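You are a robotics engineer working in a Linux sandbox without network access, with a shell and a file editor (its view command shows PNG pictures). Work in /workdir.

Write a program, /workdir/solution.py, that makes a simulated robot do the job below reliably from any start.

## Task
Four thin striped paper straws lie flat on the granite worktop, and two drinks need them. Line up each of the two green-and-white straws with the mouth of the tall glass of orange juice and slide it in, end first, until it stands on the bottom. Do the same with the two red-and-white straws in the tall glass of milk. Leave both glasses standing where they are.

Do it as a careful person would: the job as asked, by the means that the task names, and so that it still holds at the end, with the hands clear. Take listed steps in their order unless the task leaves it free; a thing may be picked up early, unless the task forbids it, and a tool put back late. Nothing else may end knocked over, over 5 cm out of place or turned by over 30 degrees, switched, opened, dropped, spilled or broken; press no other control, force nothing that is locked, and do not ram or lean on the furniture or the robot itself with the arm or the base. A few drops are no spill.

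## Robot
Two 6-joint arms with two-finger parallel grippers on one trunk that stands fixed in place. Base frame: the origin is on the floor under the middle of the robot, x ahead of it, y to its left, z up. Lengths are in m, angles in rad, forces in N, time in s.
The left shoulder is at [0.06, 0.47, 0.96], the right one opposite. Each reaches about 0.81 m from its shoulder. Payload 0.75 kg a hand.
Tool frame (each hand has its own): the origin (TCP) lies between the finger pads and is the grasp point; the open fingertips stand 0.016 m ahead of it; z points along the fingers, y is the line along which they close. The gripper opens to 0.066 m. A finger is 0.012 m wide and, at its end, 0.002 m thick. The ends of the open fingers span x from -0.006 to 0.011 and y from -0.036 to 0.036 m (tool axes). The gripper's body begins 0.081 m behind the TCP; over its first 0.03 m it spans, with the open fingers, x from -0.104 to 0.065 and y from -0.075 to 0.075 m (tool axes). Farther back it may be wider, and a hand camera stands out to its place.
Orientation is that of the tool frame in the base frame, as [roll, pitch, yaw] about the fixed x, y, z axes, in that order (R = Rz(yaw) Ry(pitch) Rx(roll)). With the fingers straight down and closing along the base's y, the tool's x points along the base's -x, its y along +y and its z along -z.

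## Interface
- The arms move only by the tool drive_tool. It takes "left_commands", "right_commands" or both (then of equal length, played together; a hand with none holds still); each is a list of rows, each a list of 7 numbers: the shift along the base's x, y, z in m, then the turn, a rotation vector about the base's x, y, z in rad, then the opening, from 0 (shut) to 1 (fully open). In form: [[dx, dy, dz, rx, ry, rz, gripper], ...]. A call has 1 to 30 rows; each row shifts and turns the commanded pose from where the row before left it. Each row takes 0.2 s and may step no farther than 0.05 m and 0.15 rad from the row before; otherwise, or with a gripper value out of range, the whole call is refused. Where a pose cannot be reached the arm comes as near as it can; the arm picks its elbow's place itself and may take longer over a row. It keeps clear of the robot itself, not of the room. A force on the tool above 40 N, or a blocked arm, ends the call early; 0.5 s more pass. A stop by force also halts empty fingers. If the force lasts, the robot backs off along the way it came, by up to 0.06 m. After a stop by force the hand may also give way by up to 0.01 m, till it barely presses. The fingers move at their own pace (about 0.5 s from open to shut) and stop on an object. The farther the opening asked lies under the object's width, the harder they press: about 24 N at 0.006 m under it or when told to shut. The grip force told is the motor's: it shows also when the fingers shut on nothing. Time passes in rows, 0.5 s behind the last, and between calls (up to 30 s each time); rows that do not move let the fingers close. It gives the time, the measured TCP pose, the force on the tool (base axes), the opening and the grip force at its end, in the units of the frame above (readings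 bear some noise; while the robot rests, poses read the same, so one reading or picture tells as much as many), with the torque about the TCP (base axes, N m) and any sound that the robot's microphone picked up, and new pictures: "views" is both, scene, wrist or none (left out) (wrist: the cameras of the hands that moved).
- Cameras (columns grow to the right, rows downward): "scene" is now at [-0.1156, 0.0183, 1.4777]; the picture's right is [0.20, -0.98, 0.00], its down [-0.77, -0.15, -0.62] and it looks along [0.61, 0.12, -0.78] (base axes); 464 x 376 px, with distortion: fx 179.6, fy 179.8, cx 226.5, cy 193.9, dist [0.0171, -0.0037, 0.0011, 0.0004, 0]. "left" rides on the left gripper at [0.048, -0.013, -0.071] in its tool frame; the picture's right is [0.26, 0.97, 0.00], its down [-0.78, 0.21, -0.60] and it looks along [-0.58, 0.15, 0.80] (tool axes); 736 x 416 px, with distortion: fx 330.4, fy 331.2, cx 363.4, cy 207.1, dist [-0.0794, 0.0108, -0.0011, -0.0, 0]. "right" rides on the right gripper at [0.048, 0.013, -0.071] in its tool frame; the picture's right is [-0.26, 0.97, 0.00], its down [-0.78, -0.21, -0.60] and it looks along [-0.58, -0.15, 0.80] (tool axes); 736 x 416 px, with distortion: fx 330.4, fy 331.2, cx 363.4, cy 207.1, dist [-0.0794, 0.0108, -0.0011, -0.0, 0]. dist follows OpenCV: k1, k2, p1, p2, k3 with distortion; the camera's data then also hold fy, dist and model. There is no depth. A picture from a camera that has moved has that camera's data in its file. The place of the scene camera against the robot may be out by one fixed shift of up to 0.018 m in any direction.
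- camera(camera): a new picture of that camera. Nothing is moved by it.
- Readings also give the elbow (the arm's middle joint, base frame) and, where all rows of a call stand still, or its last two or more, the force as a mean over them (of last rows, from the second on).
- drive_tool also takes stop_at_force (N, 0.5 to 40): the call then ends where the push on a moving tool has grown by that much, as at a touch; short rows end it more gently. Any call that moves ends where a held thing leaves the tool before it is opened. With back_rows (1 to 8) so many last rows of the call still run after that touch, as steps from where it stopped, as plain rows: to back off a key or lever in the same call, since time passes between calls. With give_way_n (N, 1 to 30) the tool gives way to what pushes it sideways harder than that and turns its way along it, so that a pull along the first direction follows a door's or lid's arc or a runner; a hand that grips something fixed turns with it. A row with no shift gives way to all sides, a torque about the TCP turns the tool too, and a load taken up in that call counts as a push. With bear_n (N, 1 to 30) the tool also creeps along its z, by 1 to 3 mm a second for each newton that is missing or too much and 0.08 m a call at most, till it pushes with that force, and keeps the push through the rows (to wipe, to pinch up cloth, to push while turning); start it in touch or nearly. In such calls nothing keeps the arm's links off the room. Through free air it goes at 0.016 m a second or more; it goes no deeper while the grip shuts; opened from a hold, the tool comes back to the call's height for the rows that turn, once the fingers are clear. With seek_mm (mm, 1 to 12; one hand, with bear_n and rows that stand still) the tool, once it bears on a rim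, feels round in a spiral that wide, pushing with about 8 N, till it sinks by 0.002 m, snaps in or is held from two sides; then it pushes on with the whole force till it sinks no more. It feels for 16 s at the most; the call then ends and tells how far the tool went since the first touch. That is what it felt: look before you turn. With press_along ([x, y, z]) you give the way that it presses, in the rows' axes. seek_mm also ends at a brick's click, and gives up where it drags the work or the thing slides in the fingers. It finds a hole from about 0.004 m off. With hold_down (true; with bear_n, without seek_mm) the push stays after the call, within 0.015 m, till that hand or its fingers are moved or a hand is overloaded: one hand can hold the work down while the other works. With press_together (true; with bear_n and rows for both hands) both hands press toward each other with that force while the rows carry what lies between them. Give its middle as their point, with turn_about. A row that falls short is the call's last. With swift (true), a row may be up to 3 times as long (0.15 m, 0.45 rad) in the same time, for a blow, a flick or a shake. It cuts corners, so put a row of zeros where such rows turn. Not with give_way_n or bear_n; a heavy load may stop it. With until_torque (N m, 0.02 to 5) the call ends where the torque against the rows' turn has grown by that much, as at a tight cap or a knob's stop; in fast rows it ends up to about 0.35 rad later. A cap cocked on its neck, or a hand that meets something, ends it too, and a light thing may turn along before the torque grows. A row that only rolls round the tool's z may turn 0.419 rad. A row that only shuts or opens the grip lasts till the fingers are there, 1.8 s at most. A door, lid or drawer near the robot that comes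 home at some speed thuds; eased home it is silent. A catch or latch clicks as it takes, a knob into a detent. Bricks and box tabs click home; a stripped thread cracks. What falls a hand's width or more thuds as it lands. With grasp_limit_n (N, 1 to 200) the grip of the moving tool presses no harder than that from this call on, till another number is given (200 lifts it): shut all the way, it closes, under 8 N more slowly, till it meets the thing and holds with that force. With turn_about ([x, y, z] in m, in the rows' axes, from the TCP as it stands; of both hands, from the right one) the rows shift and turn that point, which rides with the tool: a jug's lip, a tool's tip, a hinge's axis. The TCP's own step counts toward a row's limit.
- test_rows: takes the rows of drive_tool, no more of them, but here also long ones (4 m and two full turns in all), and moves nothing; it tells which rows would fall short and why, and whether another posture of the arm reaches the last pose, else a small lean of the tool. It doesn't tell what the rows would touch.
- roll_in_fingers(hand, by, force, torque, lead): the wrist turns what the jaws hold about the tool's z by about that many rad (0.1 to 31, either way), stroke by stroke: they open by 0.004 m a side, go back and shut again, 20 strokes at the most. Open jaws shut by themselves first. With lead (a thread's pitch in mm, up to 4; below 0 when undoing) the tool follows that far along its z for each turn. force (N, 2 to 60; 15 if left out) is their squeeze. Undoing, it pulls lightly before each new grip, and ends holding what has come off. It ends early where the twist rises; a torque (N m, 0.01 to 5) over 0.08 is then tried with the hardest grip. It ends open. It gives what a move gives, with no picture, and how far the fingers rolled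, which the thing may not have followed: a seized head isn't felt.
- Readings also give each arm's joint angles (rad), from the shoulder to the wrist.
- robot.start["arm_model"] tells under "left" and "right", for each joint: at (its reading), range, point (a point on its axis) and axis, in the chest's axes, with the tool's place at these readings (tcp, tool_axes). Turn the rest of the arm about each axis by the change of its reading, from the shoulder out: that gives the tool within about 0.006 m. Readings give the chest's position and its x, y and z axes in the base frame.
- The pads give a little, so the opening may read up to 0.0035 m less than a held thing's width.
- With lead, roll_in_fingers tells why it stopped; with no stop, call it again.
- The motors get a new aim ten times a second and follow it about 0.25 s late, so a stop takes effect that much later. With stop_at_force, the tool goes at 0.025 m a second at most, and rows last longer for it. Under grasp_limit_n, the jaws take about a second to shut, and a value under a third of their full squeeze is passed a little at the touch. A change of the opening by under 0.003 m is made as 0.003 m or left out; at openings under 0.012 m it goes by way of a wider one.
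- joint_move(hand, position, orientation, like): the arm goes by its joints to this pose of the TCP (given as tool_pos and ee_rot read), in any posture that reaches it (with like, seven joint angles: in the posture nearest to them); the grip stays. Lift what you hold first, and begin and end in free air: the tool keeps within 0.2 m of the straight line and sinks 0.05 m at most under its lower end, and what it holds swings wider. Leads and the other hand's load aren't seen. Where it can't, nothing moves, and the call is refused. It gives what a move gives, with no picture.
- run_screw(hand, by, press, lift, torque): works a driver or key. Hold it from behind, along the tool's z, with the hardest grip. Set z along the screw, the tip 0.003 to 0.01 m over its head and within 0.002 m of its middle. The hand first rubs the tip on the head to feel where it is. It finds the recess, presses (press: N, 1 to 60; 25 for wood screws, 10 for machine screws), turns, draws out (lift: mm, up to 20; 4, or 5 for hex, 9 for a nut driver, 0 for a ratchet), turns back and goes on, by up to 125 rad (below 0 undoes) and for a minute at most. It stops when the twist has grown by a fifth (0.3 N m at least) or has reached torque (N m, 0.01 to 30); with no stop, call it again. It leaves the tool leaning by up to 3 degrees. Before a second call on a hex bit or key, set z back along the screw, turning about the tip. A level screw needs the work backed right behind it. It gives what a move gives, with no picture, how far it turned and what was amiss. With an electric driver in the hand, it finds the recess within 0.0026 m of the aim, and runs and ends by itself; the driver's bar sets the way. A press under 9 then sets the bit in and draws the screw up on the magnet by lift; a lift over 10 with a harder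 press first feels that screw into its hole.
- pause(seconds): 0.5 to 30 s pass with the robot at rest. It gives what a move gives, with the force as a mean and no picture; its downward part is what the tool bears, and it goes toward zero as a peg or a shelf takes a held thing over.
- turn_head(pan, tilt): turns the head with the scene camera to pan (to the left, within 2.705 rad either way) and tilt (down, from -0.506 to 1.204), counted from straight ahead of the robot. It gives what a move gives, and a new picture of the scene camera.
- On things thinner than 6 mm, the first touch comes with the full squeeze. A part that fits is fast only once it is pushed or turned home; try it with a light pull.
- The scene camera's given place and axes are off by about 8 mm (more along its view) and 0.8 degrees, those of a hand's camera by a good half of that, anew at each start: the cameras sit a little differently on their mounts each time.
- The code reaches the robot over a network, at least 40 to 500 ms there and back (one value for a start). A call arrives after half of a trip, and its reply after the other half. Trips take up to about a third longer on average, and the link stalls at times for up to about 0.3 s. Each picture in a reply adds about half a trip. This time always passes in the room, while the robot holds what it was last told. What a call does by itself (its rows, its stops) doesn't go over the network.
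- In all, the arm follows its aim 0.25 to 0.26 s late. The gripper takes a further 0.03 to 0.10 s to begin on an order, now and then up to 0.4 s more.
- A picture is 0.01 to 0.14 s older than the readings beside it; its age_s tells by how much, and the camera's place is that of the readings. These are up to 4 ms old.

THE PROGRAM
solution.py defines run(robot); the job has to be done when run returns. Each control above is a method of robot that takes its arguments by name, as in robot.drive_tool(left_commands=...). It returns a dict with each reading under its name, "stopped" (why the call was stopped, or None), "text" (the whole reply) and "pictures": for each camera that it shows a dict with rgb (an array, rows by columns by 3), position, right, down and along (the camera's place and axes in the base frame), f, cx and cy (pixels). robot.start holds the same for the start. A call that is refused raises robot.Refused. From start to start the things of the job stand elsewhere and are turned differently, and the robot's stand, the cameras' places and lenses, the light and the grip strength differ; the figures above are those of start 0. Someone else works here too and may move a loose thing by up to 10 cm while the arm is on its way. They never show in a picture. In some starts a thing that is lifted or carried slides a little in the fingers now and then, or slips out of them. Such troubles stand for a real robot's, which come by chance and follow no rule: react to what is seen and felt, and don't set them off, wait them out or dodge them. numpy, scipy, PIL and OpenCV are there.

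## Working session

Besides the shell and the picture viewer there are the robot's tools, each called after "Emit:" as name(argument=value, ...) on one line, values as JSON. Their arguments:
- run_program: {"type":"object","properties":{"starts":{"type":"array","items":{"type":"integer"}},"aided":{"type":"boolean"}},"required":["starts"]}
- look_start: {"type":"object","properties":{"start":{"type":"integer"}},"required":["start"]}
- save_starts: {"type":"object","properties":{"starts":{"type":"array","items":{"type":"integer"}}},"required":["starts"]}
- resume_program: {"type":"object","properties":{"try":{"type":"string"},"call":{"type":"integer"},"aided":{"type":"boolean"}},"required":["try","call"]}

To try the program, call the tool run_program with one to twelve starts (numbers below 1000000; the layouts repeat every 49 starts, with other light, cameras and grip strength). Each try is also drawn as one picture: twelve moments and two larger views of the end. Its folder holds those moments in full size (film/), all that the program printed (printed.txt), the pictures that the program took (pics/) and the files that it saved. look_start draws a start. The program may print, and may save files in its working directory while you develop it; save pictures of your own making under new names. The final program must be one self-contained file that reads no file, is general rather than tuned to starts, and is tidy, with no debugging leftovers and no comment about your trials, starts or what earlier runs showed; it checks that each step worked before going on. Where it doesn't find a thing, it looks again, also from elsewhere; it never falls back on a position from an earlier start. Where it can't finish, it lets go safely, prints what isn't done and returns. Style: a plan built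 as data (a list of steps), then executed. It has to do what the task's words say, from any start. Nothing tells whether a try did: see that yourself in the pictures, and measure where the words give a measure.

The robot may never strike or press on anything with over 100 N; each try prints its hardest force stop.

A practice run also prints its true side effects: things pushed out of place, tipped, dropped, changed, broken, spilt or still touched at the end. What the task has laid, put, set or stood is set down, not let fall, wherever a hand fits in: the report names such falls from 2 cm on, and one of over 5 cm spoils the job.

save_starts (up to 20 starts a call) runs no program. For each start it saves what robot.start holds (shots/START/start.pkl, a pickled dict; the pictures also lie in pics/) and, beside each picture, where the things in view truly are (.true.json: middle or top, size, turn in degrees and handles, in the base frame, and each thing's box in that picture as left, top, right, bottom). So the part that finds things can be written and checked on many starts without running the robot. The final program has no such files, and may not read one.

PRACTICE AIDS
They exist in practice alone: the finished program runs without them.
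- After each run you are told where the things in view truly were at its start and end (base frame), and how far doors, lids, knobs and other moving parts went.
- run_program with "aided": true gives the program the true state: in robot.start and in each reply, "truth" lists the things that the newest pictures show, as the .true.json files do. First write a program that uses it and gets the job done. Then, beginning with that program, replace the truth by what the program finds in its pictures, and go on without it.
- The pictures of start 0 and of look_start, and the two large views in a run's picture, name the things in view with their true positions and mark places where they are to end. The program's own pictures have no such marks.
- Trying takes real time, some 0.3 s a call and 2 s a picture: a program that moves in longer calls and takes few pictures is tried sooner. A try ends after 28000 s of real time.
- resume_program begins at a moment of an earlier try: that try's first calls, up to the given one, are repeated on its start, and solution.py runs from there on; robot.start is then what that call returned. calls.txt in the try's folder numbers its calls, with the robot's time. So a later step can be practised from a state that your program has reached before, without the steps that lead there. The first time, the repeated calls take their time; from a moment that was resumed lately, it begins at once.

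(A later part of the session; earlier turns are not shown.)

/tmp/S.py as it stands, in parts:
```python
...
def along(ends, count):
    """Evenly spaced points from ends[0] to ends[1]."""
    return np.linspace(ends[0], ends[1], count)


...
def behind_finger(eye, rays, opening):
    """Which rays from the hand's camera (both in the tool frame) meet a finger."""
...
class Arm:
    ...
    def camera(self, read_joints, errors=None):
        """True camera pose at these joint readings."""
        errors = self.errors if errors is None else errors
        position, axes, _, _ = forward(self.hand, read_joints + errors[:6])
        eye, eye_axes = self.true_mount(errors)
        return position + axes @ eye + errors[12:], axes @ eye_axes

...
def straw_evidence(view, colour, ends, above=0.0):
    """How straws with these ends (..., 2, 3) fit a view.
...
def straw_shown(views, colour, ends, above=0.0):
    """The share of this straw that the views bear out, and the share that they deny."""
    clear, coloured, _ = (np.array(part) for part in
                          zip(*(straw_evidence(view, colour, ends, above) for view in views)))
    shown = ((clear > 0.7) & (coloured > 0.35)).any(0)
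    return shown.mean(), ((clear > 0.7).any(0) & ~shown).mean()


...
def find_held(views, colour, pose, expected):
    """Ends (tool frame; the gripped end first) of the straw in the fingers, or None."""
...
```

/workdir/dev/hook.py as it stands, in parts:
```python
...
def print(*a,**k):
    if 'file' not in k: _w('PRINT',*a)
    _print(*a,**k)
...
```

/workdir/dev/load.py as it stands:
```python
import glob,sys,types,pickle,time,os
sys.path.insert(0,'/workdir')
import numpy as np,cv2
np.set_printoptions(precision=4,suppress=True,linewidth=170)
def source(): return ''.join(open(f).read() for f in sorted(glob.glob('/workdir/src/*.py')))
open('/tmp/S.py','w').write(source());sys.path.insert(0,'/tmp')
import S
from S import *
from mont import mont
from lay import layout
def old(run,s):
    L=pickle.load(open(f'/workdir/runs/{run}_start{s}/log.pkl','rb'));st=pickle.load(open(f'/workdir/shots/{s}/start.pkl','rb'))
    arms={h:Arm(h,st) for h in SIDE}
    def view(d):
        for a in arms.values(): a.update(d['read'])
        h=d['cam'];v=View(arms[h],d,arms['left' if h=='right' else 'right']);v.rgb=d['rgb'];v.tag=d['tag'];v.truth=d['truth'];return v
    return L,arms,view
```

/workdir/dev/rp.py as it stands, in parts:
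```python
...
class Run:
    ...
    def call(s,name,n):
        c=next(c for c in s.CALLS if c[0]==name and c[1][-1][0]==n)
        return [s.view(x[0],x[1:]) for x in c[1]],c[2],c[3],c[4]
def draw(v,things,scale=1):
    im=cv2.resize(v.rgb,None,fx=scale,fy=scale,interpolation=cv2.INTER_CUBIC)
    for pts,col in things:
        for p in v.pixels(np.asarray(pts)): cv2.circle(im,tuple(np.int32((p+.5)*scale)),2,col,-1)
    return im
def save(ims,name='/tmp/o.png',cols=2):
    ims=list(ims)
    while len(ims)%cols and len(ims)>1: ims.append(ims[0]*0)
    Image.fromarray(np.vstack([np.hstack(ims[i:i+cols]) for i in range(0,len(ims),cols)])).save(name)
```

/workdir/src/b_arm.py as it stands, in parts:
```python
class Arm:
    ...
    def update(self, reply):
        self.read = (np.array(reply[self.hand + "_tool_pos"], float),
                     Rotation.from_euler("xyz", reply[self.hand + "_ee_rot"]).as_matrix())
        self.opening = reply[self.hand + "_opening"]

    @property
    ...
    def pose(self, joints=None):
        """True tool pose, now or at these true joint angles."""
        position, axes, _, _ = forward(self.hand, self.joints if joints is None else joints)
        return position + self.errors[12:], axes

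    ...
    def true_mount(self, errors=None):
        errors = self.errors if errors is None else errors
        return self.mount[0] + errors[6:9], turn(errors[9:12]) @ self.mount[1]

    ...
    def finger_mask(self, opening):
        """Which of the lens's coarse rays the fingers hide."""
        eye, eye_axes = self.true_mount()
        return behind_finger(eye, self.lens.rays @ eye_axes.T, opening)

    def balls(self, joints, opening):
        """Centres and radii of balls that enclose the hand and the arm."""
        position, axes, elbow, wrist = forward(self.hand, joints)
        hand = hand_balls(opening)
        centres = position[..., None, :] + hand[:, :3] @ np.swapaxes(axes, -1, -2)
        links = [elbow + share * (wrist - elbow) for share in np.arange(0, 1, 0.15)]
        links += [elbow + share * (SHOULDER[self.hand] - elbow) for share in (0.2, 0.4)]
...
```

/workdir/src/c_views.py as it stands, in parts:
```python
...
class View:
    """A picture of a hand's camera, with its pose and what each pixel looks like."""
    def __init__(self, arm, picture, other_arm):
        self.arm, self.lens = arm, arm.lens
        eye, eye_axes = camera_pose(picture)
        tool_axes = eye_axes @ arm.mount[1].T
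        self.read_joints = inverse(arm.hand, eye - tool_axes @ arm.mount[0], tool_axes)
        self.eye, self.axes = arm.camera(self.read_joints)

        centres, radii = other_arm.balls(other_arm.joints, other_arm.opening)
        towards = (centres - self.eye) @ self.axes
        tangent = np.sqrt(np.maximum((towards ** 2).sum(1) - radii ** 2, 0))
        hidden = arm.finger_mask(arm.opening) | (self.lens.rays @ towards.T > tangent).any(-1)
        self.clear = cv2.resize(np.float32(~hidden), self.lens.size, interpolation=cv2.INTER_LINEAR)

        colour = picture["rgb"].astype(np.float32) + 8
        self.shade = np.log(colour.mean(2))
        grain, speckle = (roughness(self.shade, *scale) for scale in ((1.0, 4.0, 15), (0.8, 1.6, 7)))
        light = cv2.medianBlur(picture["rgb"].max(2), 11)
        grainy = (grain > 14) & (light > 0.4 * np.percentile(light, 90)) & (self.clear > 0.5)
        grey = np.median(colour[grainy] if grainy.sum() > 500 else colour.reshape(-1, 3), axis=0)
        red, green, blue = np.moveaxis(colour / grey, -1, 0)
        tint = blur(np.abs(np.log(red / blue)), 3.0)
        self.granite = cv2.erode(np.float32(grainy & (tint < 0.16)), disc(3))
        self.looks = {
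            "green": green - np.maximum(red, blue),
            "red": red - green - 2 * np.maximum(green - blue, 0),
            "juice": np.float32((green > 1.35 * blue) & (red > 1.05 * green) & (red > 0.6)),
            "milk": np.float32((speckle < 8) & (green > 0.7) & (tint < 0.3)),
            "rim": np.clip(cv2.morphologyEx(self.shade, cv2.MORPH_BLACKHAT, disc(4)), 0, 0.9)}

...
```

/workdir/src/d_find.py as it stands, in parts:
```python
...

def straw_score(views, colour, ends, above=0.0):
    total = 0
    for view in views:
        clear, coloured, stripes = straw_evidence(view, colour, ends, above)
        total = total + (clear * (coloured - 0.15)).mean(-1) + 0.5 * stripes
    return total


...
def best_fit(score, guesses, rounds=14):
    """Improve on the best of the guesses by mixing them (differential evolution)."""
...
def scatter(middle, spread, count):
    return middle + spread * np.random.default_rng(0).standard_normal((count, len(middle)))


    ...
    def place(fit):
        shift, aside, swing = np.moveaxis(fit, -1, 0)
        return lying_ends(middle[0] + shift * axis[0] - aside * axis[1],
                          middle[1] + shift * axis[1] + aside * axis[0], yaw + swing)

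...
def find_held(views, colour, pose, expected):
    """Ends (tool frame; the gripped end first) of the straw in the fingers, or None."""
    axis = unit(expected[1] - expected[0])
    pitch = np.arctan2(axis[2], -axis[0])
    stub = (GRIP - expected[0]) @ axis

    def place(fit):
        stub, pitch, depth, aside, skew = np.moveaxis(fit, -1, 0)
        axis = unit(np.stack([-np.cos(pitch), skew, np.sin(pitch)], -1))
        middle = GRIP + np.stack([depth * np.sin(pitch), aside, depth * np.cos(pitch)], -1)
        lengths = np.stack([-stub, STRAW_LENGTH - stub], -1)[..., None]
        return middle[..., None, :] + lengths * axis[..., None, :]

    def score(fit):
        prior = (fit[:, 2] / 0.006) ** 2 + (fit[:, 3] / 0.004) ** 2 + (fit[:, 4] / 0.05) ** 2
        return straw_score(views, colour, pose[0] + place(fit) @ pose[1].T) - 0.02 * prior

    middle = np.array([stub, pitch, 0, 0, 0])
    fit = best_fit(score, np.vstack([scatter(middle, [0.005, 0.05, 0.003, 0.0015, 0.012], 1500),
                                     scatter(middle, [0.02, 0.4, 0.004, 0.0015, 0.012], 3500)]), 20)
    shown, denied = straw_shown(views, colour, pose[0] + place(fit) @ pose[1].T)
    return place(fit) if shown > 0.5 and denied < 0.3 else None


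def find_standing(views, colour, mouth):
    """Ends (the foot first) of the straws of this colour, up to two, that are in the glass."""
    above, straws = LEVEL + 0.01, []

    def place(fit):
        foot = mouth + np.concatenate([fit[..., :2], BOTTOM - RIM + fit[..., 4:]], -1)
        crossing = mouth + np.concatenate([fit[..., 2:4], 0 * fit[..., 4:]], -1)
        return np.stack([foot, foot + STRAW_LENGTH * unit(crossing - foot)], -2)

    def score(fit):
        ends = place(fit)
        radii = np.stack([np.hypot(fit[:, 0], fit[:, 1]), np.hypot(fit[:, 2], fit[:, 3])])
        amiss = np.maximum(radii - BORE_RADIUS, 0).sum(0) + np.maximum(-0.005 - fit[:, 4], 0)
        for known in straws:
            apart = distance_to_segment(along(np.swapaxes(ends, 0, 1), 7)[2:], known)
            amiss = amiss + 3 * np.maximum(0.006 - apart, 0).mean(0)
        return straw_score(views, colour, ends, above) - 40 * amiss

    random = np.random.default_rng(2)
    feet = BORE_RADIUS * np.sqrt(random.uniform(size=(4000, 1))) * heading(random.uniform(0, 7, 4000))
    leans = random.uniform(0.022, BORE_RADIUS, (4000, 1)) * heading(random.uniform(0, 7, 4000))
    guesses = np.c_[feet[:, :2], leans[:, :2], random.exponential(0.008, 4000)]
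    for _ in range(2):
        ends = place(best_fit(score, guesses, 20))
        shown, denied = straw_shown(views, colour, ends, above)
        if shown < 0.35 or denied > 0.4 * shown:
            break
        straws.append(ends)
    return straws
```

Emit:
resume_program(try="011_start5", call=166)

```text
start 5: the program ran to its end; ended at 637 s after 301 calls; force stops 0; side effects: straws straw4 broken; straws straw4 is still touched; picture: runs/019_start5/film.png
truly, at the start (base frame, m): paper straw middle [0.511, 0.3, 0.903], turned 88.0 degrees; glass top [0.634, 0.137, 0.914], turned -105.0 degrees; paper straw middle [0.38, 0.285, 0.903], turned -152.0 degrees; paper straw middle [0.342, -0.131, 0.903], turned 14.0 degrees; glass top [0.582, -0.053, 0.914], turned -103.0 degrees; paper straw middle [0.387, -0.017, 0.903], turned -149.0 degrees; tall glass middle [0.582, -0.053, 0.975], turned -103.0 degrees; top island storage unit drawer middle [0.502, -0.02, 0.78], slid to 0.0 (shut 0.0, open 0.475); tall glass middle [0.634, 0.137, 0.975], turned -105.0 degrees; dial middle [0.61, -0.23, 0.948], turned to 0.0 degrees (shut 0.0, open 355.0); kitchen timer middle [0.61, -0.23, 0.917], turned -80.0 degrees
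truly, at the end (base frame, m): paper straw middle [0.643, 0.122, 1.011], turned 138.0 degrees; glass top [0.634, 0.137, 0.914], turned -105.0 degrees; paper straw middle [0.634, 0.123, 1.009], turned -92.0 degrees; paper straw middle [0.591, -0.038, 1.011], turned -127.0 degrees; glass top [0.582, -0.053, 0.914], turned -103.0 degrees; paper straw middle [0.387, -0.024, 0.903], turned -150.0 degrees; top island storage unit drawer middle [0.502, -0.02, 0.78], slid to 0.0 (shut 0.0, open 0.475); tall glass middle [0.582, -0.053, 0.975], turned -103.0 degrees; kitchen timer middle [0.61, -0.23, 0.917], turned -80.0 degrees; dial middle [0.61, -0.23, 0.948], turned to 0.0 degrees (shut 0.0, open 355.0); second island storage unit drawer middle [0.502, -0.02, 0.636], slid to 0.0 (shut 0.0, open 0.475); tall glass middle [0.634, 0.137, 0.975], turned -105.0 degrees
truly, parts that move: top island storage unit drawer slides from 0 (shut) to 475 (open) mm: 0 at the start, 0 to 0 on the way, 0 at the end; dial turns from 0 (shut) to 355 (open) degrees: 0 at the start, 0 to 0 on the way, 0 at the end; second island storage unit drawer slides from 0 (shut) to 475 (open) mm: 0 at the start, 0 to 0 on the way, 0 at the end
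16.3/0.2
0.0052 5.4/2.8 5.4/2.3 5.4/1.2 5.4/1.2 5.4/1.1 5.4/0.5 5.4/0.0 5.8/0.0 5.4/2.4 5.4/1.0
0.0052 5.4/0.2 5.8/0.0 5.8/0.2 5.1/2.7 5.4/1.2 5.4/0.0 5.4/0.1 6.1/0.0 11.9/0.0 5.4/1.0
0.0052 5.4/0.0 5.1/3.2 5.4/2.1 5.1/1.8 5.4/2.0 5.4/0.1 5.1/2.7 5.4/0.2 6.1/0.0 5.4/1.7
0.0052 5.4/0.1 5.4/0.7 5.4/0.4 5.4/0.9 5.4/0.0 5.8/0.2 5.4/1.5 5.4/0.8 5.4/1.2 5.4/0.2
0.0048 4.1/0.0 4.4/0.1 11.6/0.0 4.1/0.1 4.4/0.1 4.1/0.0 4.1/0.1 4.1/0.0 4.1/0.0 4.1/0.0
0.0048 4.8/0.0 4.4/0.0 4.1/0.3 4.1/0.0 4.8/0.1 4.4/0.1 4.1/0.1 4.1/0.0 4.8/0.1 4.4/0.1
0.0048 5.1/0.0 5.4/0.0 5.1/0.1 4.1/0.1 4.1/0.0 4.1/0.0 4.8/0.1 5.4/0.1 4.4/0.1 4.1/0.1
0.0048 4.1/0.1 4.1/0.0 4.1/0.0 4.8/0.1 4.1/0.2 4.1/0.0 4.1/0.1 4.1/0.0 4.1/0.1 4.8/0.1
0.0044 5.4/0.1 3.7/1.1 4.1/1.0 4.1/0.6 4.1/0.9 4.1/0.8 4.1/0.7 4.1/0.1 4.1/0.1 4.1/0.9
0.0044 4.1/0.2 4.1/0.1 4.1/0.3 4.1/1.0 4.4/0.0 4.1/0.1 4.4/0.1 4.8/0.0 3.7/1.7 4.1/0.6
0.0044 4.8/0.0 4.4/0.0 11.6/0.1 4.1/0.0 4.1/0.1 4.1/0.1 4.8/0.1 4.1/0.1 3.7/1.0 4.1/0.9
0.0044 4.1/0.2 4.4/0.1 4.8/0.1 4.1/1.2 4.1/0.5 4.1/1.3 4.4/0.1 4.1/0.8 4.1/0.0 4.1/0.2
0.004 11.2/0.1 3.7/1.0 3.7/1.8 3.7/1.0 3.7/1.7 3.7/1.4 3.7/2.2 3.7/1.7 3.7/1.8 3.7/1.3
0.004 3.7/2.1 9.5/0.0 4.1/0.3 4.1/0.6 4.8/0.2 11.6/0.0 3.7/1.9 4.1/1.0 3.7/0.8 4.1/1.2
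0.004 4.1/1.1 4.1/0.7 4.4/0.0 4.4/0.1 3.7/1.3 4.1/0.8 4.1/0.7 3.7/0.4 4.1/0.4 4.1/0.4
```

```bash
cd /workdir; python - <<'EOF'
import numpy as np
for r in ('018','019'):
    L=[l.split() for l in open('runs/%s_start5/calls.txt'%r)]
    n=np.array([int(l[0]) for l in L]);t=np.array([float(l[1]) for l in L]);d=np.diff(t)[n[1:]>167]
    print(r,len(d));w=12 if r=='018' else 20
    for i in range(0,min(len(d),120),w): print(' '.join('%.1f>%.1f '%(a,b) for a,b in d[i:i+w].reshape(-1,2)))
EOF
```

```text
018 84
0.8>1.3  1.4>1.2  1.4>1.3  1.0>1.4  1.3>1.3  0.9>1.3 
1.0>1.4  0.8>1.3  1.4>1.3  1.3>1.1  0.8>1.4  1.0>1.2 
1.3>1.4  1.0>1.3  1.0>1.4  1.0>1.3  1.1>1.3  1.0>1.1 
0.8>1.2  1.1>1.2  1.0>1.3  0.8>1.9  0.9>1.0  1.0>1.4 
0.8>1.2  1.1>1.2  1.0>1.3  1.2>1.2  1.2>0.9  1.1>1.3 
0.8>1.2  1.1>1.2  1.0>5.7  1.0>1.0  1.1>1.0  1.1>1.0 
1.0>1.0  1.1>1.0  1.1>1.0  1.0>1.3  1.0>1.9  1.1>1.0 
019 300
0.8>1.3  1.4>1.2  1.4>1.3  1.3>1.4  1.3>1.4  1.3>1.4  1.3>1.4  1.3>1.4  1.3>1.4  0.8>1.4 
0.8>1.3  0.9>1.3  1.4>1.3  1.4>1.3  1.3>1.4  1.3>1.4  1.3>1.4  1.3>1.4  1.4>1.0  1.3>1.4 
1.3>1.4  0.8>1.3  0.9>1.3  1.3>1.4  1.3>1.3  0.8>1.6  1.3>1.5  1.3>1.4  1.4>1.0  1.4>1.3 
0.8>1.4  1.3>1.4  1.3>1.3  1.4>1.0  1.4>1.3  1.3>1.4  1.3>1.4  0.8>1.3  1.4>1.3  1.4>1.3 
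0.9>1.6  1.4>1.2  1.3>1.4  0.8>1.3  1.0>1.3  1.3>1.7  0.8>1.3  0.9>1.2  1.3>1.3  1.3>1.1 
0.8>1.3  1.4>1.6  1.4>1.8  1.4>1.3  1.3>1.4  0.8>1.3  0.9>1.4  1.4>1.3  1.3>1.4  1.3>1.4 
```

```bash
cd /workdir; cat > solution.py <<'EOF'
def run(robot):
    h="right";T=[0]
    def go(op,n=1,**k):
        r=robot.drive_tool(**{h+"_commands":[[0,0,0,0,0,0,op/0.066]]*n},**k)
        d=r["t"]-T[0];T[0]=r["t"]
        return "%.1f/%.1f/%.1fs"%(r[h+"_opening"]*1e3,r[h+"_grasp_force"],d)
    print(go(.02,grasp_limit_n=200))
    for op,n in ((.0056,2),(.0053,2),(.005,2),(.0047,1)):
        for j in range(n):
            print(op,*[(go(.02),go(op))[1] for k in range(10)])
EOF
```

```text
(no output)
```

Emit:
resume_program(try="011_start5", call=166)

```text
start 5: the program ran to its end; ended at 420 s after 141 calls; force stops 0; side effects: straws straw4 broken; picture: runs/020_start5/film.png
truly, at the start (base frame, m): paper straw middle [0.511, 0.3, 0.903], turned 88.0 degrees; glass top [0.634, 0.137, 0.914], turned -105.0 degrees; paper straw middle [0.38, 0.285, 0.903], turned -152.0 degrees; paper straw middle [0.342, -0.131, 0.903], turned 14.0 degrees; glass top [0.582, -0.053, 0.914], turned -103.0 degrees; paper straw middle [0.387, -0.017, 0.903], turned -149.0 degrees; tall glass middle [0.582, -0.053, 0.975], turned -103.0 degrees; top island storage unit drawer middle [0.502, -0.02, 0.78], slid to 0.0 (shut 0.0, open 0.475); tall glass middle [0.634, 0.137, 0.975], turned -105.0 degrees; dial middle [0.61, -0.23, 0.948], turned to 0.0 degrees (shut 0.0, open 355.0); kitchen timer middle [0.61, -0.23, 0.917], turned -80.0 degrees
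truly, at the end (base frame, m): paper straw middle [0.643, 0.122, 1.011], turned 138.0 degrees; glass top [0.634, 0.137, 0.914], turned -105.0 degrees; paper straw middle [0.634, 0.123, 1.009], turned -92.0 degrees; paper straw middle [0.591, -0.038, 1.011], turned -127.0 degrees; glass top [0.582, -0.053, 0.914], turned -103.0 degrees; paper straw middle [0.39, -0.023, 0.903], turned -150.0 degrees; top island storage unit drawer middle [0.502, -0.02, 0.78], slid to 0.0 (shut 0.0, open 0.475); tall glass middle [0.582, -0.053, 0.975], turned -103.0 degrees; kitchen timer middle [0.61, -0.23, 0.917], turned -80.0 degrees; dial middle [0.61, -0.23, 0.948], turned to 0.0 degrees (shut 0.0, open 355.0); second island storage unit drawer middle [0.502, -0.02, 0.636], slid to 0.0 (shut 0.0, open 0.475); tall glass middle [0.634, 0.137, 0.975], turned -105.0 degrees
truly, parts that move: top island storage unit drawer slides from 0 (shut) to 475 (open) mm: 0 at the start, 0 to 0 on the way, 0 at the end; dial turns from 0 (shut) to 355 (open) degrees: 0 at the start, 0 to 0 on the way, 0 at the end; second island storage unit drawer slides from 0 (shut) to 475 (open) mm: 0 at the start, 0 to 0 on the way, 0 at the end
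20.4/0.3/257.5s
0.0056 5.4/2.8/1.0s 6.1/0.2/1.0s 5.4/0.3/1.1s 5.4/0.1/1.1s 6.1/0.0/1.0s 5.4/2.5/1.1s 5.4/0.4/1.0s 5.4/0.1/1.0s 6.5/0.1/1.0s 6.1/0.1/0.8s
0.0056 5.4/1.6/1.1s 5.4/0.0/1.0s 6.1/0.1/1.1s 5.4/0.7/1.1s 5.4/0.2/1.0s 5.8/0.0/1.1s 6.5/0.0/0.8s 5.4/0.0/1.1s 5.8/0.1/1.0s 5.8/0.0/1.0s
0.0053 6.1/0.0/1.0s 5.4/0.3/5.7s 5.8/0.1/1.0s 6.1/0.1/1.1s 5.4/0.1/1.1s 5.4/0.1/1.0s 6.1/0.1/1.0s 5.4/0.0/5.7s 5.8/0.0/1.0s 5.8/0.0/1.1s
0.0053 5.4/1.7/1.0s 6.1/0.1/0.8s 5.4/2.2/1.1s 5.4/0.4/1.0s 5.8/0.0/1.1s 6.1/0.0/1.0s 5.4/2.1/1.0s 5.4/0.7/1.1s 5.4/0.1/1.0s 5.8/0.1/1.0s
0.005 5.1/1.9/1.1s 5.4/1.0/1.0s 5.4/1.0/5.7s 5.4/0.1/5.6s 4.1/0.1/1.7s 4.8/0.1/1.1s 4.4/0.0/1.0s 5.1/0.1/0.8s 4.8/0.0/1.0s 4.1/0.1/1.0s
0.005 5.4/0.1/1.0s 5.8/0.1/1.0s 4.4/0.1/1.0s 4.1/0.4/1.0s 5.4/0.0/1.0s 5.1/0.1/1.1s 5.1/0.1/1.0s 4.8/0.1/1.2s 4.8/0.1/1.0s 4.1/0.6/1.2s
0.0047 4.8/0.1/1.0s 4.4/0.1/1.1s 5.4/0.1/1.0s 4.1/0.4/1.0s 5.1/0.0/1.1s 4.8/0.1/1.0s 4.1/0.2/1.1s 4.8/0.1/1.0s 4.1/0.2/1.0s 5.1/0.1/1.1s
```

```bash
cd /workdir; cat > solution.py <<'EOF'
def run(robot):
    h="right";T=[0]
    def go(op,n=1,**k):
        r=robot.drive_tool(**{h+"_commands":[[0,0,0,0,0,0,op/0.066]]*n},**k)
        d=r["t"]-T[0];T[0]=r["t"]
        return "%.1f/%.1f/%.1fs"%(r[h+"_opening"]*1e3,r[h+"_grasp_force"],d)
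    print(go(.012,grasp_limit_n=3))
    for op,n in ((.0053,1),(.005,2),(.0047,2),(.0043,1),(.0038,1)):
        for j in range(n):
            print(op,*[(go(.012),go(op))[1] for k in range(8)])
EOF
```

```text
(no output)
```

Emit:
resume_program(try="011_start5", call=166)

```text
start 5: the program ran to its end; ended at 392 s after 113 calls; force stops 0; side effects: straws straw4 broken; straws straw4 is still touched; picture: runs/021_start5/film.png
truly, at the start (base frame, m): paper straw middle [0.511, 0.3, 0.903], turned 88.0 degrees; glass top [0.634, 0.137, 0.914], turned -105.0 degrees; paper straw middle [0.38, 0.285, 0.903], turned -152.0 degrees; paper straw middle [0.342, -0.131, 0.903], turned 14.0 degrees; glass top [0.582, -0.053, 0.914], turned -103.0 degrees; paper straw middle [0.387, -0.017, 0.903], turned -149.0 degrees; tall glass middle [0.582, -0.053, 0.975], turned -103.0 degrees; top island storage unit drawer middle [0.502, -0.02, 0.78], slid to 0.0 (shut 0.0, open 0.475); tall glass middle [0.634, 0.137, 0.975], turned -105.0 degrees; dial middle [0.61, -0.23, 0.948], turned to 0.0 degrees (shut 0.0, open 355.0); kitchen timer middle [0.61, -0.23, 0.917], turned -80.0 degrees
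truly, at the end (base frame, m): paper straw middle [0.643, 0.122, 1.011], turned 138.0 degrees; glass top [0.634, 0.137, 0.914], turned -105.0 degrees; paper straw middle [0.634, 0.123, 1.009], turned -92.0 degrees; paper straw middle [0.591, -0.038, 1.011], turned -127.0 degrees; glass top [0.582, -0.053, 0.914], turned -103.0 degrees; paper straw middle [0.389, -0.023, 0.903], turned -150.0 degrees; top island storage unit drawer middle [0.502, -0.02, 0.78], slid to 0.0 (shut 0.0, open 0.475); tall glass middle [0.582, -0.053, 0.975], turned -103.0 degrees; kitchen timer middle [0.61, -0.23, 0.917], turned -80.0 degrees; dial middle [0.61, -0.23, 0.948], turned to 0.0 degrees (shut 0.0, open 355.0); second island storage unit drawer middle [0.502, -0.02, 0.636], slid to 0.0 (shut 0.0, open 0.475); tall glass middle [0.634, 0.137, 0.975], turned -105.0 degrees
truly, parts that move: top island storage unit drawer slides from 0 (shut) to 475 (open) mm: 0 at the start, 0 to 0 on the way, 0 at the end; dial turns from 0 (shut) to 355 (open) degrees: 0 at the start, 0 to 0 on the way, 0 at the end; second island storage unit drawer slides from 0 (shut) to 475 (open) mm: 0 at the start, 0 to 0 on the way, 0 at the end
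12.2/0.3/258.1s
0.0053 5.4/0.2/1.5s 6.5/0.0/1.1s 5.1/0.5/1.6s 4.4/0.9/1.3s 5.8/0.0/0.9s 6.5/0.0/1.1s 5.8/0.0/1.0s 6.5/0.1/0.8s
0.005 5.1/0.0/1.6s 5.1/0.1/1.6s 4.8/0.0/1.5s 4.4/0.0/1.5s 5.1/0.1/1.4s 4.4/0.1/1.5s 4.8/0.1/1.5s 4.4/0.0/1.6s
0.005 4.8/0.0/1.4s 5.8/0.0/1.1s 6.5/0.0/1.0s 4.4/0.1/1.3s 4.8/0.1/1.5s 6.5/0.0/0.8s 4.4/0.0/1.8s 4.4/0.1/1.5s
0.0047 4.1/0.0/1.5s 4.4/0.1/1.6s 5.8/0.2/1.0s 4.4/0.0/1.4s 4.8/0.1/1.6s 5.8/0.1/1.1s 4.1/0.0/1.3s 4.4/0.1/1.5s
0.0047 4.4/0.1/1.4s 4.4/0.0/1.6s 5.8/0.0/1.1s 4.4/0.1/1.5s 4.8/0.1/1.3s 6.1/0.1/1.0s 4.1/0.1/1.6s 4.4/0.0/1.6s
0.0043 4.8/0.1/1.5s 4.1/0.1/1.4s 4.1/0.1/1.5s 4.1/0.0/1.3s 4.1/0.1/1.3s 4.1/0.1/1.6s 4.1/0.1/1.6s 4.1/0.0/1.5s
0.0038 4.1/0.2/1.5s 4.1/0.1/1.6s 4.1/0.1/1.6s 4.1/0.1/1.6s 4.1/0.0/1.5s 4.1/0.1/1.5s 4.1/0.1/1.6s 4.1/0.1/1.4s
```

```bash
cd /workdir; cat > solution.py <<'EOF'
def run(robot):
    h="right";G=[.02]
    def go(op,rows=([0]*6,),**k):
        r=robot.drive_tool(**{h+"_commands":[list(x)+[op/0.066] for x in rows]},**k)
        return "%.1f/%.1f"%(r[h+"_opening"]*1e3,r[h+"_grasp_force"])
    def z():
        r=robot.camera(camera=h)
        t=min((t for t in r["truth"] if t["name"]=="paper straw"),key=lambda t:abs(t["centre"][0]-.39)+abs(t["centre"][1]+.02))
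        return t["centre"],t.get("foot_top_z")
    go(.012,grasp_limit_n=200)
    for k in range(20):
        a=go(.0054)
        b=go(.0054,[[0,0,.035,0,0,0]]*2);c=z()
        d=go(.0054,[[0,0,.04,0,0,0],[0,0,-.04,0,0,0]]*5+[[0]*6]*10);e=z()
        go(.0054,[[0,0,-.01,0,0,0]]*7);go(.012)
        print(a,b,c,d,e)
EOF
```

```text
(no output)
```

Emit:
resume_program(try="011_start5", call=166, aided=true)

```text
start 5: the program ran to its end; ended at 459 s after 141 calls; force stops 0; side effects: none; picture: runs/022_start5/film.png
truly, at the start (base frame, m): paper straw middle [0.511, 0.3, 0.903], turned 88.0 degrees; glass top [0.634, 0.137, 0.914], turned -105.0 degrees; paper straw middle [0.38, 0.285, 0.903], turned -152.0 degrees; paper straw middle [0.342, -0.131, 0.903], turned 14.0 degrees; glass top [0.582, -0.053, 0.914], turned -103.0 degrees; paper straw middle [0.387, -0.017, 0.903], turned -149.0 degrees; tall glass middle [0.582, -0.053, 0.975], turned -103.0 degrees; top island storage unit drawer middle [0.502, -0.02, 0.78], slid to 0.0 (shut 0.0, open 0.475); tall glass middle [0.634, 0.137, 0.975], turned -105.0 degrees; dial middle [0.61, -0.23, 0.948], turned to 0.0 degrees (shut 0.0, open 355.0); kitchen timer middle [0.61, -0.23, 0.917], turned -80.0 degrees
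truly, at the end (base frame, m): paper straw middle [0.643, 0.122, 1.011], turned 138.0 degrees; glass top [0.634, 0.137, 0.914], turned -105.0 degrees; paper straw middle [0.634, 0.123, 1.009], turned -92.0 degrees; paper straw middle [0.591, -0.038, 1.011], turned -127.0 degrees; glass top [0.582, -0.053, 0.914], turned -103.0 degrees; paper straw middle [0.395, -0.018, 0.903], turned -150.0 degrees; top island storage unit drawer middle [0.502, -0.02, 0.78], slid to 0.0 (shut 0.0, open 0.475); tall glass middle [0.582, -0.053, 0.975], turned -103.0 degrees; kitchen timer middle [0.61, -0.23, 0.917], turned -80.0 degrees; dial middle [0.61, -0.23, 0.948], turned to 0.0 degrees (shut 0.0, open 355.0); second island storage unit drawer middle [0.502, -0.02, 0.636], slid to 0.0 (shut 0.0, open 0.475); tall glass middle [0.634, 0.137, 0.975], turned -105.0 degrees
truly, parts that move: top island storage unit drawer slides from 0 (shut) to 475 (open) mm: 0 at the start, 0 to 0 on the way, 0 at the end; dial turns from 0 (shut) to 355 (open) degrees: 0 at the start, 0 to 0 on the way, 0 at the end; second island storage unit drawer slides from 0 (shut) to 475 (open) mm: 0 at the start, 0 to 0 on the way, 0 at the end
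5.4/3.5 5.4/2.7 ([0.387, -0.021, 0.948], [0.941, 0.954]) 5.4/3.0 ([0.388, -0.02, 0.956], [0.95, 0.962])
5.4/1.2 5.4/1.0 ([0.39, -0.022, 0.949], [0.942, 0.957]) 5.4/1.4 ([0.391, -0.019, 0.96], [0.953, 0.966])
5.4/1.9 5.4/2.1 ([0.389, -0.024, 0.948], [0.94, 0.955]) 5.4/2.3 ([0.391, -0.021, 0.956], [0.95, 0.962])
5.4/2.0 5.4/2.1 ([0.39, -0.022, 0.949], [0.942, 0.956]) 5.4/2.4 ([0.391, -0.02, 0.954], [0.948, 0.961])
5.4/1.8 5.4/2.5 ([0.39, -0.021, 0.946], [0.938, 0.953]) 5.4/1.6 ([0.391, -0.02, 0.952], [0.946, 0.959])
5.4/1.8 5.4/2.3 ([0.391, -0.021, 0.945], [0.937, 0.953]) 5.4/1.9 ([0.391, -0.02, 0.955], [0.949, 0.962])
5.4/2.0 5.4/2.0 ([0.391, -0.021, 0.946], [0.939, 0.953]) 5.4/1.6 ([0.393, -0.018, 0.96], [0.955, 0.966])
6.5/0.0 6.5/0.0 ([0.391, -0.021, 0.903], [0.899, 0.907]) 6.5/0.0 ([0.391, -0.021, 0.903], [0.899, 0.907])
5.4/2.4 5.4/1.9 ([0.391, -0.022, 0.947], [0.94, 0.955]) 5.4/1.7 ([0.39, -0.019, 0.958], [0.952, 0.965])
5.4/2.2 5.4/2.1 ([0.39, -0.022, 0.944], [0.937, 0.952]) 5.4/2.2 ([0.391, -0.021, 0.953], [0.947, 0.96])
5.4/2.3 5.4/2.4 ([0.39, -0.022, 0.945], [0.937, 0.953]) 5.4/2.0 ([0.393, -0.019, 0.96], [0.955, 0.966])
5.4/2.4 5.4/2.0 ([0.392, -0.02, 0.948], [0.941, 0.955]) 5.4/2.5 ([0.391, -0.02, 0.956], [0.949, 0.962])
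5.4/2.3 5.4/2.1 ([0.391, -0.021, 0.948], [0.941, 0.956]) 5.4/2.2 ([0.393, -0.021, 0.957], [0.95, 0.963])
5.4/2.8 5.4/2.7 ([0.393, -0.021, 0.948], [0.941, 0.955]) 5.4/2.3 ([0.393, -0.017, 0.957], [0.951, 0.964])
5.4/2.6 5.4/2.6 ([0.39, -0.022, 0.948], [0.94, 0.955]) 5.4/2.8 ([0.393, -0.019, 0.959], [0.952, 0.965])
5.4/2.5 5.4/2.5 ([0.392, -0.021, 0.945], [0.937, 0.953]) 5.4/2.3 ([0.393, -0.02, 0.954], [0.947, 0.961])
5.4/2.6 5.4/2.1 ([0.393, -0.02, 0.948], [0.94, 0.955]) 5.4/2.6 ([0.393, -0.019, 0.951], [0.944, 0.958])
5.4/2.4 5.4/2.8 ([0.392, -0.021, 0.946], [0.938, 0.953]) 5.4/2.1 ([0.394, -0.017, 0.955], [0.949, 0.961])
5.4/2.2 5.4/2.7 ([0.393, -0.02, 0.946], [0.938, 0.954]) 5.4/2.4 ([0.394, -0.017, 0.959], [0.953, 0.965])
5.4/2.1 5.4/2.7 ([0.393, -0.019, 0.948], [0.941, 0.955]) 5.4/2.1 ([0.395, -0.019, 0.951], [0.945, 0.958])
```

```bash
cd /workdir; python - <<'EOF'
import re
def sub(f,a,b,n=1):
    s=open(f).read();assert s.count(a)>=1,(f,a);assert n==0 or s.count(a)==n,(f,a,s.count(a));open(f,'w').write(s.replace(a,b))
sub('src/b_arm.py','''        self.opening = reply[self.hand + "_opening"]
''','''        self.opening, self.squeeze = reply[self.hand + "_opening"], reply[self.hand + "_grasp_force"]
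''')
sub('src/c_views.py','''        hidden = arm.finger_mask(arm.opening) | (self.lens.rays @ towards.T > tangent).any(-1)
        self.clear = cv2.resize(np.float32(~hidden), self.lens.size, interpolation=cv2.INTER_LINEAR)
''','''        past_arm = (self.lens.rays @ towards.T < tangent).all(-1)
        self.clear, self.clear_for_load = (
            cv2.resize(np.float32(mask), self.lens.size, interpolation=cv2.INTER_LINEAR)
            for mask in (past_arm & ~arm.finger_mask(arm.opening), past_arm))
''')
EOF
cat > dev/t13.py <<'EOF'
from rp import *
ims=[]
for name in ('011_start0','011_start5','011_start18'):
    R=Run(name)
    for c in R.CALLS:
        if c[0]!='find_held': continue
        n=c[1][-1][0];V,a,k,r=R.call('find_held',n);col,pose,exp=a
        V[-1].clear=V[-1].clear_for_load
        T=[t for t in R.EV[n][2]['truth'] if t['name']=='paper straw' and t['centre'][2]>.92]
        out=[]
        for vs in ([V[-1:]] if len(V)==1 else [V[-1:],V[:1],V]):
            t0=time.time();f=find_held(vs,col,pose,exp)
            if f is None: out.append('None');continue
            e=pose[0]+f@pose[1].T;t=min(T,key=lambda t:np.linalg.norm(t['centre']-e.mean(0)))
            sh=straw_shown(vs,col,e)
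            out.append('%s c%s s%.2f/%.2f/%.2f'%((f*1e3).round(0).astype(int).tolist(),((e.mean(0)-t['centre'])*1e3).round(0).astype(int).tolist(),*sh,straw_evidence(vs[-1],col,e)[2]))
            if len(V)==2 and len(vs)==2 and name[-1]!='8': ims.append(draw(V[1],[(along(e,23),(255,255,0))])[:,200:560])
        print(name[9:],n,' | '.join(out))
save(ims,cols=4)
EOF
cd dev; python t13.py
```

```text
0 40 [[19, 1, 14], [-175, -2, -21]] c[1, 2, -1] s0.68/0.00/0.65
0 46 [[22, 1, 18], [-172, -1, -19]] c[1, -2, 4] s0.59/0.09/0.67 | [[11, 0, 16], [-183, -3, -18]] c[2, 0, -7] s0.91/0.00/0.86 | [[12, 1, 17], [-181, -1, -20]] c[1, -1, -5] s0.95/0.05/0.62
0 86 [[24, 2, 14], [-173, -3, 14]] c[2, 3, -1] s1.00/0.00/0.94
0 92 [[22, 0, 16], [-175, -1, 15]] c[3, 0, 1] s0.95/0.00/0.94 | [[21, -1, 17], [-176, -2, 14]] c[3, 0, 0] s0.82/0.00/0.81 | [[22, 1, 17], [-175, -1, 15]] c[3, -1, 0] s1.00/0.00/0.94
0 129 None
0 135 None | [[17, 0, 14], [-180, 1, 12]] c[3, 0, -4] s0.91/0.00/0.92 | [[17, -1, 14], [-180, 0, 12]] c[2, 0, -3] s1.00/0.00/0.23
0 169 None
0 175 None | [[13, 1, 15], [-184, 0, 14]] c[3, 0, -5] s0.91/0.00/0.91 | [[14, -2, 17], [-183, 0, 14]] c[1, 1, -4] s1.00/0.00/0.24
5 42 [[27, 0, 11], [-170, 0, 16]] c[-7, 0, 0] s0.82/0.18/0.90
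5 47 [[29, 0, 13], [-168, 0, 18]] c[-5, 8, 2] s0.82/0.18/0.96 | [[6, 0, 18], [-191, -3, 18]] c[-3, 7, -20] s0.77/0.05/0.73 | [[26, 1, 17], [-171, 0, 18]] c[-3, 6, -1] s1.00/0.00/0.77
5 84 None
5 89 None | [[12, -1, 13], [-185, -6, 13]] c[-3, 6, -9] s0.91/0.00/0.84 | [[21, 1, 17], [-176, -1, 13]] c[-5, 2, -1] s0.95/0.05/0.61
5 126 [[26, 0, 12], [-171, -2, 13]] c[-4, 1, -1] s0.91/0.09/0.90
5 131 [[25, 1, 13], [-172, 0, 13]] c[-1, 6, 1] s1.00/0.00/0.95 | [[21, 0, 13], [-176, 2, 11]] c[-1, 5, -3] s0.68/0.00/0.69 | [[21, 1, 12], [-176, 0, 13]] c[-2, 6, -3] s1.00/0.00/0.90
5 169 None
5 176 None | [[15, 0, 13], [-182, 3, 13]] c[-1, 4, -5] s0.73/0.00/0.73 | [[17, 0, 14], [-180, 3, 12]] c[0, 4, -3] s0.95/0.05/0.22
18 40 [[23, 0, 12], [-174, 0, 12]] c[-1, -2, -1] s1.00/0.00/0.94
18 44 [[25, 0, 14], [-172, -2, 15]] c[-2, -3, 3] s0.77/0.23/0.95 | [[13, 0, 15], [-184, -1, 13]] c[-3, -2, -9] s0.86/0.05/0.80 | [[24, 0, 15], [-173, 0, 14]] c[-3, -3, 2] s0.91/0.09/0.95
18 79 [[23, 0, 13], [-174, 1, 12]] c[-3, -1, -2] s1.00/0.00/0.86
18 86 [[24, 1, 14], [-173, 0, 13]] c[-4, -2, 0] s0.86/0.14/0.95 | [[21, 0, 13], [-176, 0, 12]] c[-3, -1, -2] s0.86/0.00/0.79 | [[24, 1, 14], [-173, 0, 13]] c[-4, -2, 0] s0.86/0.14/0.95
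18 119 [[21, 0, 13], [-176, 0, 13]] c[-5, 0, -1] s1.00/0.00/0.97
18 125 [[24, -1, 13], [-173, -2, 14]] c[-5, -1, 2] s1.00/0.00/0.93 | [[19, 1, 14], [-178, 0, 12]] c[-3, -2, -3] s0.91/0.00/0.93 | [[23, -1, 14], [-174, -2, 14]] c[-5, -1, 2] s1.00/0.00/0.93
18 159 [[23, -1, 14], [-174, -2, 13]] c[-2, -1, -1] s0.86/0.14/0.90
18 167 [[32, -1, 15], [-165, -2, 13]] c[-4, -1, 8] s0.95/0.05/0.84 | [[21, 1, 14], [-176, 1, 12]] c[-3, -3, -3] s0.91/0.00/0.93 | [[26, 0, 14], [-171, -2, 14]] c[-4, -2, 2] s1.00/0.00/0.78
```

View /tmp/o.png

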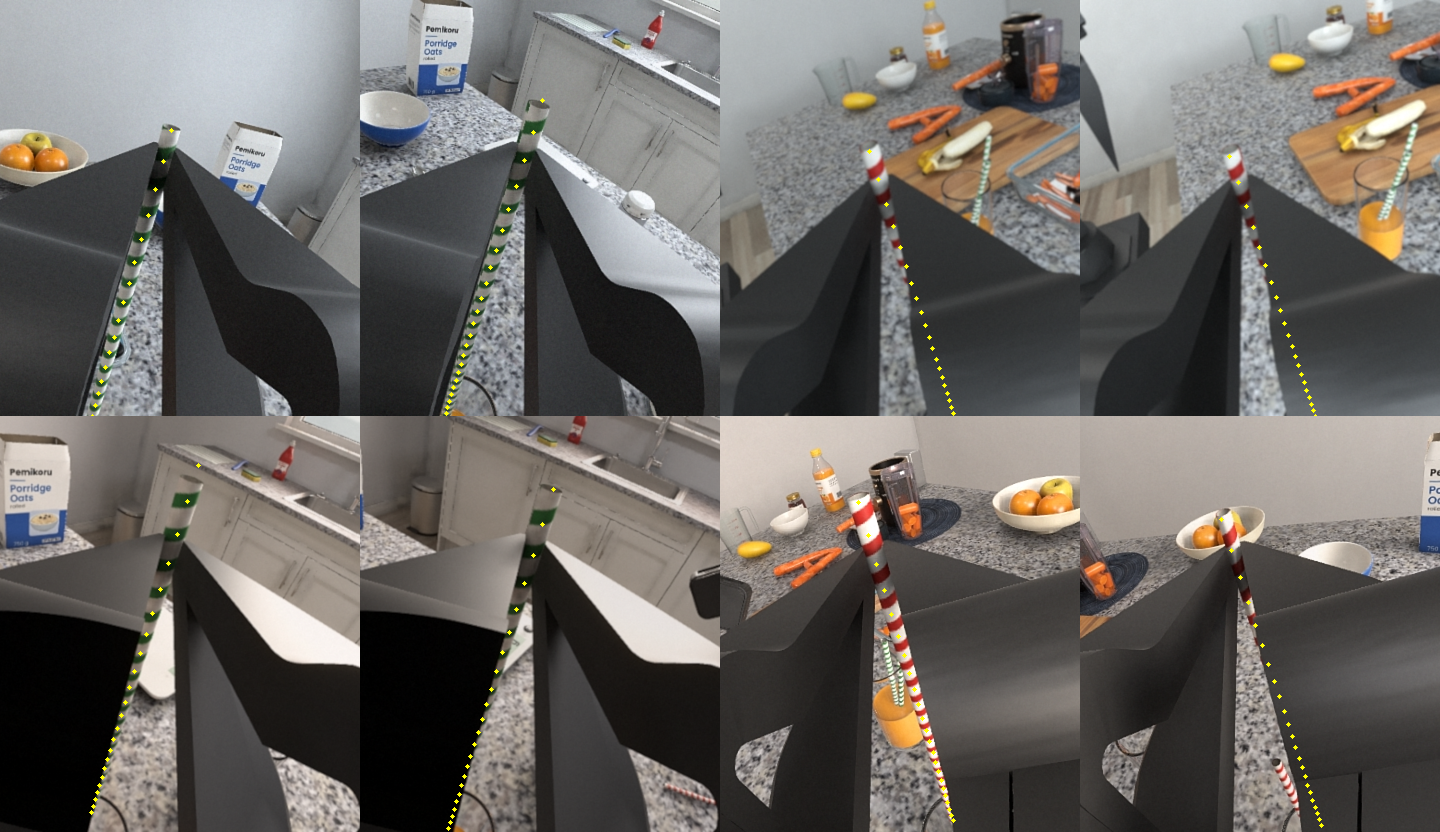

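```bash
cd /workdir; cat > dev/ed.py <<'EOF'
def sub(f,a,b,n=1):
    f='/workdir/src/'+f;s=open(f).read();assert s.count(a)>=1,(f,a);assert n==0 or s.count(a)==n,(f,a,s.count(a));open(f,'w').write(s.replace(a,b))
def between(f,a,b,new):
    f='/workdir/src/'+f;s=open(f).read();i=s.index(a);j=s.index(b,i+1) if b else len(s);open(f,'w').write(s[:i]+new+s[j:])
EOF
cd dev; python - <<'EOF'
from ed import *
between('c_views.py','        past_arm = (self','\n        colour = picture','''        hidden = arm.finger_mask(arm.opening) | (self.lens.rays @ towards.T > tangent).any(-1)
        self.clear = cv2.resize(np.float32(~hidden), self.lens.size, interpolation=cv2.INTER_LINEAR)
''')
sub('b_arm.py','''        eye, eye_axes = self.true_mount()
        return behind_finger(eye, self.lens.rays @ eye_axes.T, opening)
''','''        eye, eye_axes = self.true_mount()
        rays = self.lens.rays @ eye_axes.T
        hidden = behind_finger(eye, rays, opening)
        if self.load is not None:
            # A pinched straw shows between the fingertips, however narrow the gap.
            x, y, _ = np.moveaxis(eye + rays * (GRIP[2] - eye[2]) / rays[..., 2:], -1, 0)
            hidden &= ~((rays[..., 2] > 0) & (x > -0.02) & (np.abs(y) < 0.008))
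        return hidden
''')
sub('d_find.py','def straw_score(views, colour, ends, above=0.0):','def straw_score(views, colour, ends, above=0.0, doubt=0.15):')
sub('d_find.py','(coloured - 0.15)','(coloured - doubt)')
between('d_find.py','    def score(fit):\n        prior','def find_standing','''    middle = np.array([stub, pitch, 0, 0, 0])

    def score(fit):
        prior = (((fit - middle) / [0.03, 0.5, 0.006, 0.004, 0.05]) ** 2).sum(1)
        return straw_score(views, colour, pose[0] + place(fit) @ pose[1].T, above, 0.3) - 0.02 * prior

    fit = best_fit(score, np.vstack([scatter(middle, [0.005, 0.05, 0.003, 0.0015, 0.012], 1500),
                                     scatter(middle, [0.02, 0.4, 0.004, 0.0015, 0.012], 3500)]), 20)
    shown, denied = straw_shown(views, colour, pose[0] + place(fit) @ pose[1].T, above)
    return place(fit) if shown > (0.12 if len(views) == 1 else 0.4) and denied < 0.5 * shown else None


''')
sub('d_find.py','''    stub = (GRIP - expected[0]) @ axis
''','''    stub, above = (GRIP - expected[0]) @ axis, LEVEL + 0.01 if pose[0][2] > RIM else 0.0
''')
sub('../dev/rp.py',"        v=View(","        s.arms[h].load=np.zeros((2,3)) if s.arms[h].opening<.007 else None\n        v=View(")
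sub('../dev/t13.py',"        V[-1].clear=V[-1].clear_for_load\n","")
sub('../dev/t13.py',"[V[-1:],V[:1],V]","[V[-1:],V]")
sub('../dev/t13.py',"ims.append(draw(V[1],[(along(e,23),(255,255,0))])[:,200:560])","ims.append(draw(V[0],[(along(e,3),(255,255,0))])[::,100:636])")
sub('../dev/t13.py',"cols=4","cols=3")
EOF
python t13.py
```

```text
0 40 [[24, 1, 18], [-171, -1, -13]] c[-2, 6, -6] s0.14/0.05/0.19
0 46 None | [[13, 1, 17], [-181, -3, -18]] c[2, -1, -5] s0.95/0.05/0.15
0 86 [[22, 1, 11], [-174, 1, 26]] c[4, 3, -5] s0.18/0.00/0.21
0 92 [[23, 0, 12], [-173, 0, 27]] c[5, -3, 2] s0.18/0.00/0.21 | [[21, 0, 17], [-176, -2, 14]] c[3, 0, 0] s1.00/0.00/0.21
0 129 [[29, -1, 14], [-168, -2, 15]] c[-4, -2, -4] s0.18/0.05/0.23
0 135 [[22, -1, 13], [-175, -1, 15]] c[2, 2, 1] s0.18/0.00/0.20 | [[21, -1, 15], [-176, 0, 12]] c[2, 1, 0] s1.00/0.00/0.20
0 169 [[22, 0, 13], [-175, -1, 20]] c[2, -1, -3] s0.18/0.00/0.21
0 175 [[28, -1, 12], [-169, -2, 20]] c[1, 3, 10] s0.18/0.05/0.23 | [[21, -1, 15], [-176, 0, 15]] c[2, 1, 3] s1.00/0.00/0.19
5 42 [[26, 0, 13], [-171, 1, 21]] c[-8, 2, -4] s0.23/0.00/0.23
5 47 [[27, 0, 11], [-170, 1, 30]] c[-2, 4, 0] s0.23/0.00/0.24 | [[24, 1, 17], [-173, -3, 20]] c[-2, 6, -3] s0.95/0.00/0.23
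5 84 [[23, 0, 15], [-173, 2, 2]] c[-8, 3, 2] s0.14/0.05/0.20
5 89 [[22, 0, 13], [-175, 0, 16]] c[-5, 2, 0] s0.14/0.05/0.21 | [[22, 1, 14], [-175, -4, 12]] c[-4, 4, 0] s0.95/0.05/0.21
5 126 [[26, -1, 12], [-170, 0, 21]] c[-5, 2, -5] s0.23/0.00/0.21
5 131 [[25, 1, 13], [-172, 1, 19]] c[1, 8, 1] s0.23/0.00/0.22 | [[25, 1, 12], [-172, 2, 11]] c[-1, 4, 1] s0.86/0.00/0.21
5 169 [[27, -1, 13], [-170, -2, 19]] c[-9, -1, -3] s0.18/0.05/0.20
5 176 [[21, 1, 15], [-175, 3, -4]] c[-7, 1, 2] s0.14/0.05/0.16 | [[17, 0, 14], [-180, 3, 13]] c[0, 4, -3] s0.86/0.05/0.15
18 40 [[24, 0, 15], [-173, 1, 3]] c[-2, -4, 2] s0.23/0.00/0.21
18 44 None | [[22, 0, 15], [-175, -1, 13]] c[-3, -3, 0] s0.91/0.09/0.21
18 79 [[22, 1, 13], [-175, 2, 13]] c[-3, -1, -3] s0.18/0.00/0.19
18 86 None | [[23, 1, 15], [-174, 0, 12]] c[-4, -2, 0] s0.91/0.09/0.20
18 119 [[32, 0, 14], [-165, -1, 14]] c[-4, -11, -1] s0.23/0.05/0.25
18 125 [[33, 0, 11], [-164, -2, 19]] c[-4, 0, 11] s0.27/0.00/0.25 | [[23, -1, 15], [-174, -1, 12]] c[-4, -1, 1] s1.00/0.00/0.21
18 159 [[33, 1, 11], [-164, 2, 19]] c[-7, -11, -2] s0.23/0.05/0.25
18 167 [[35, -1, 3], [-148, 0, 75]] c[6, 22, 17] s0.36/0.00/0.23 | [[26, -1, 14], [-171, 1, 12]] c[-4, -3, 2] s1.00/0.00/0.20
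```

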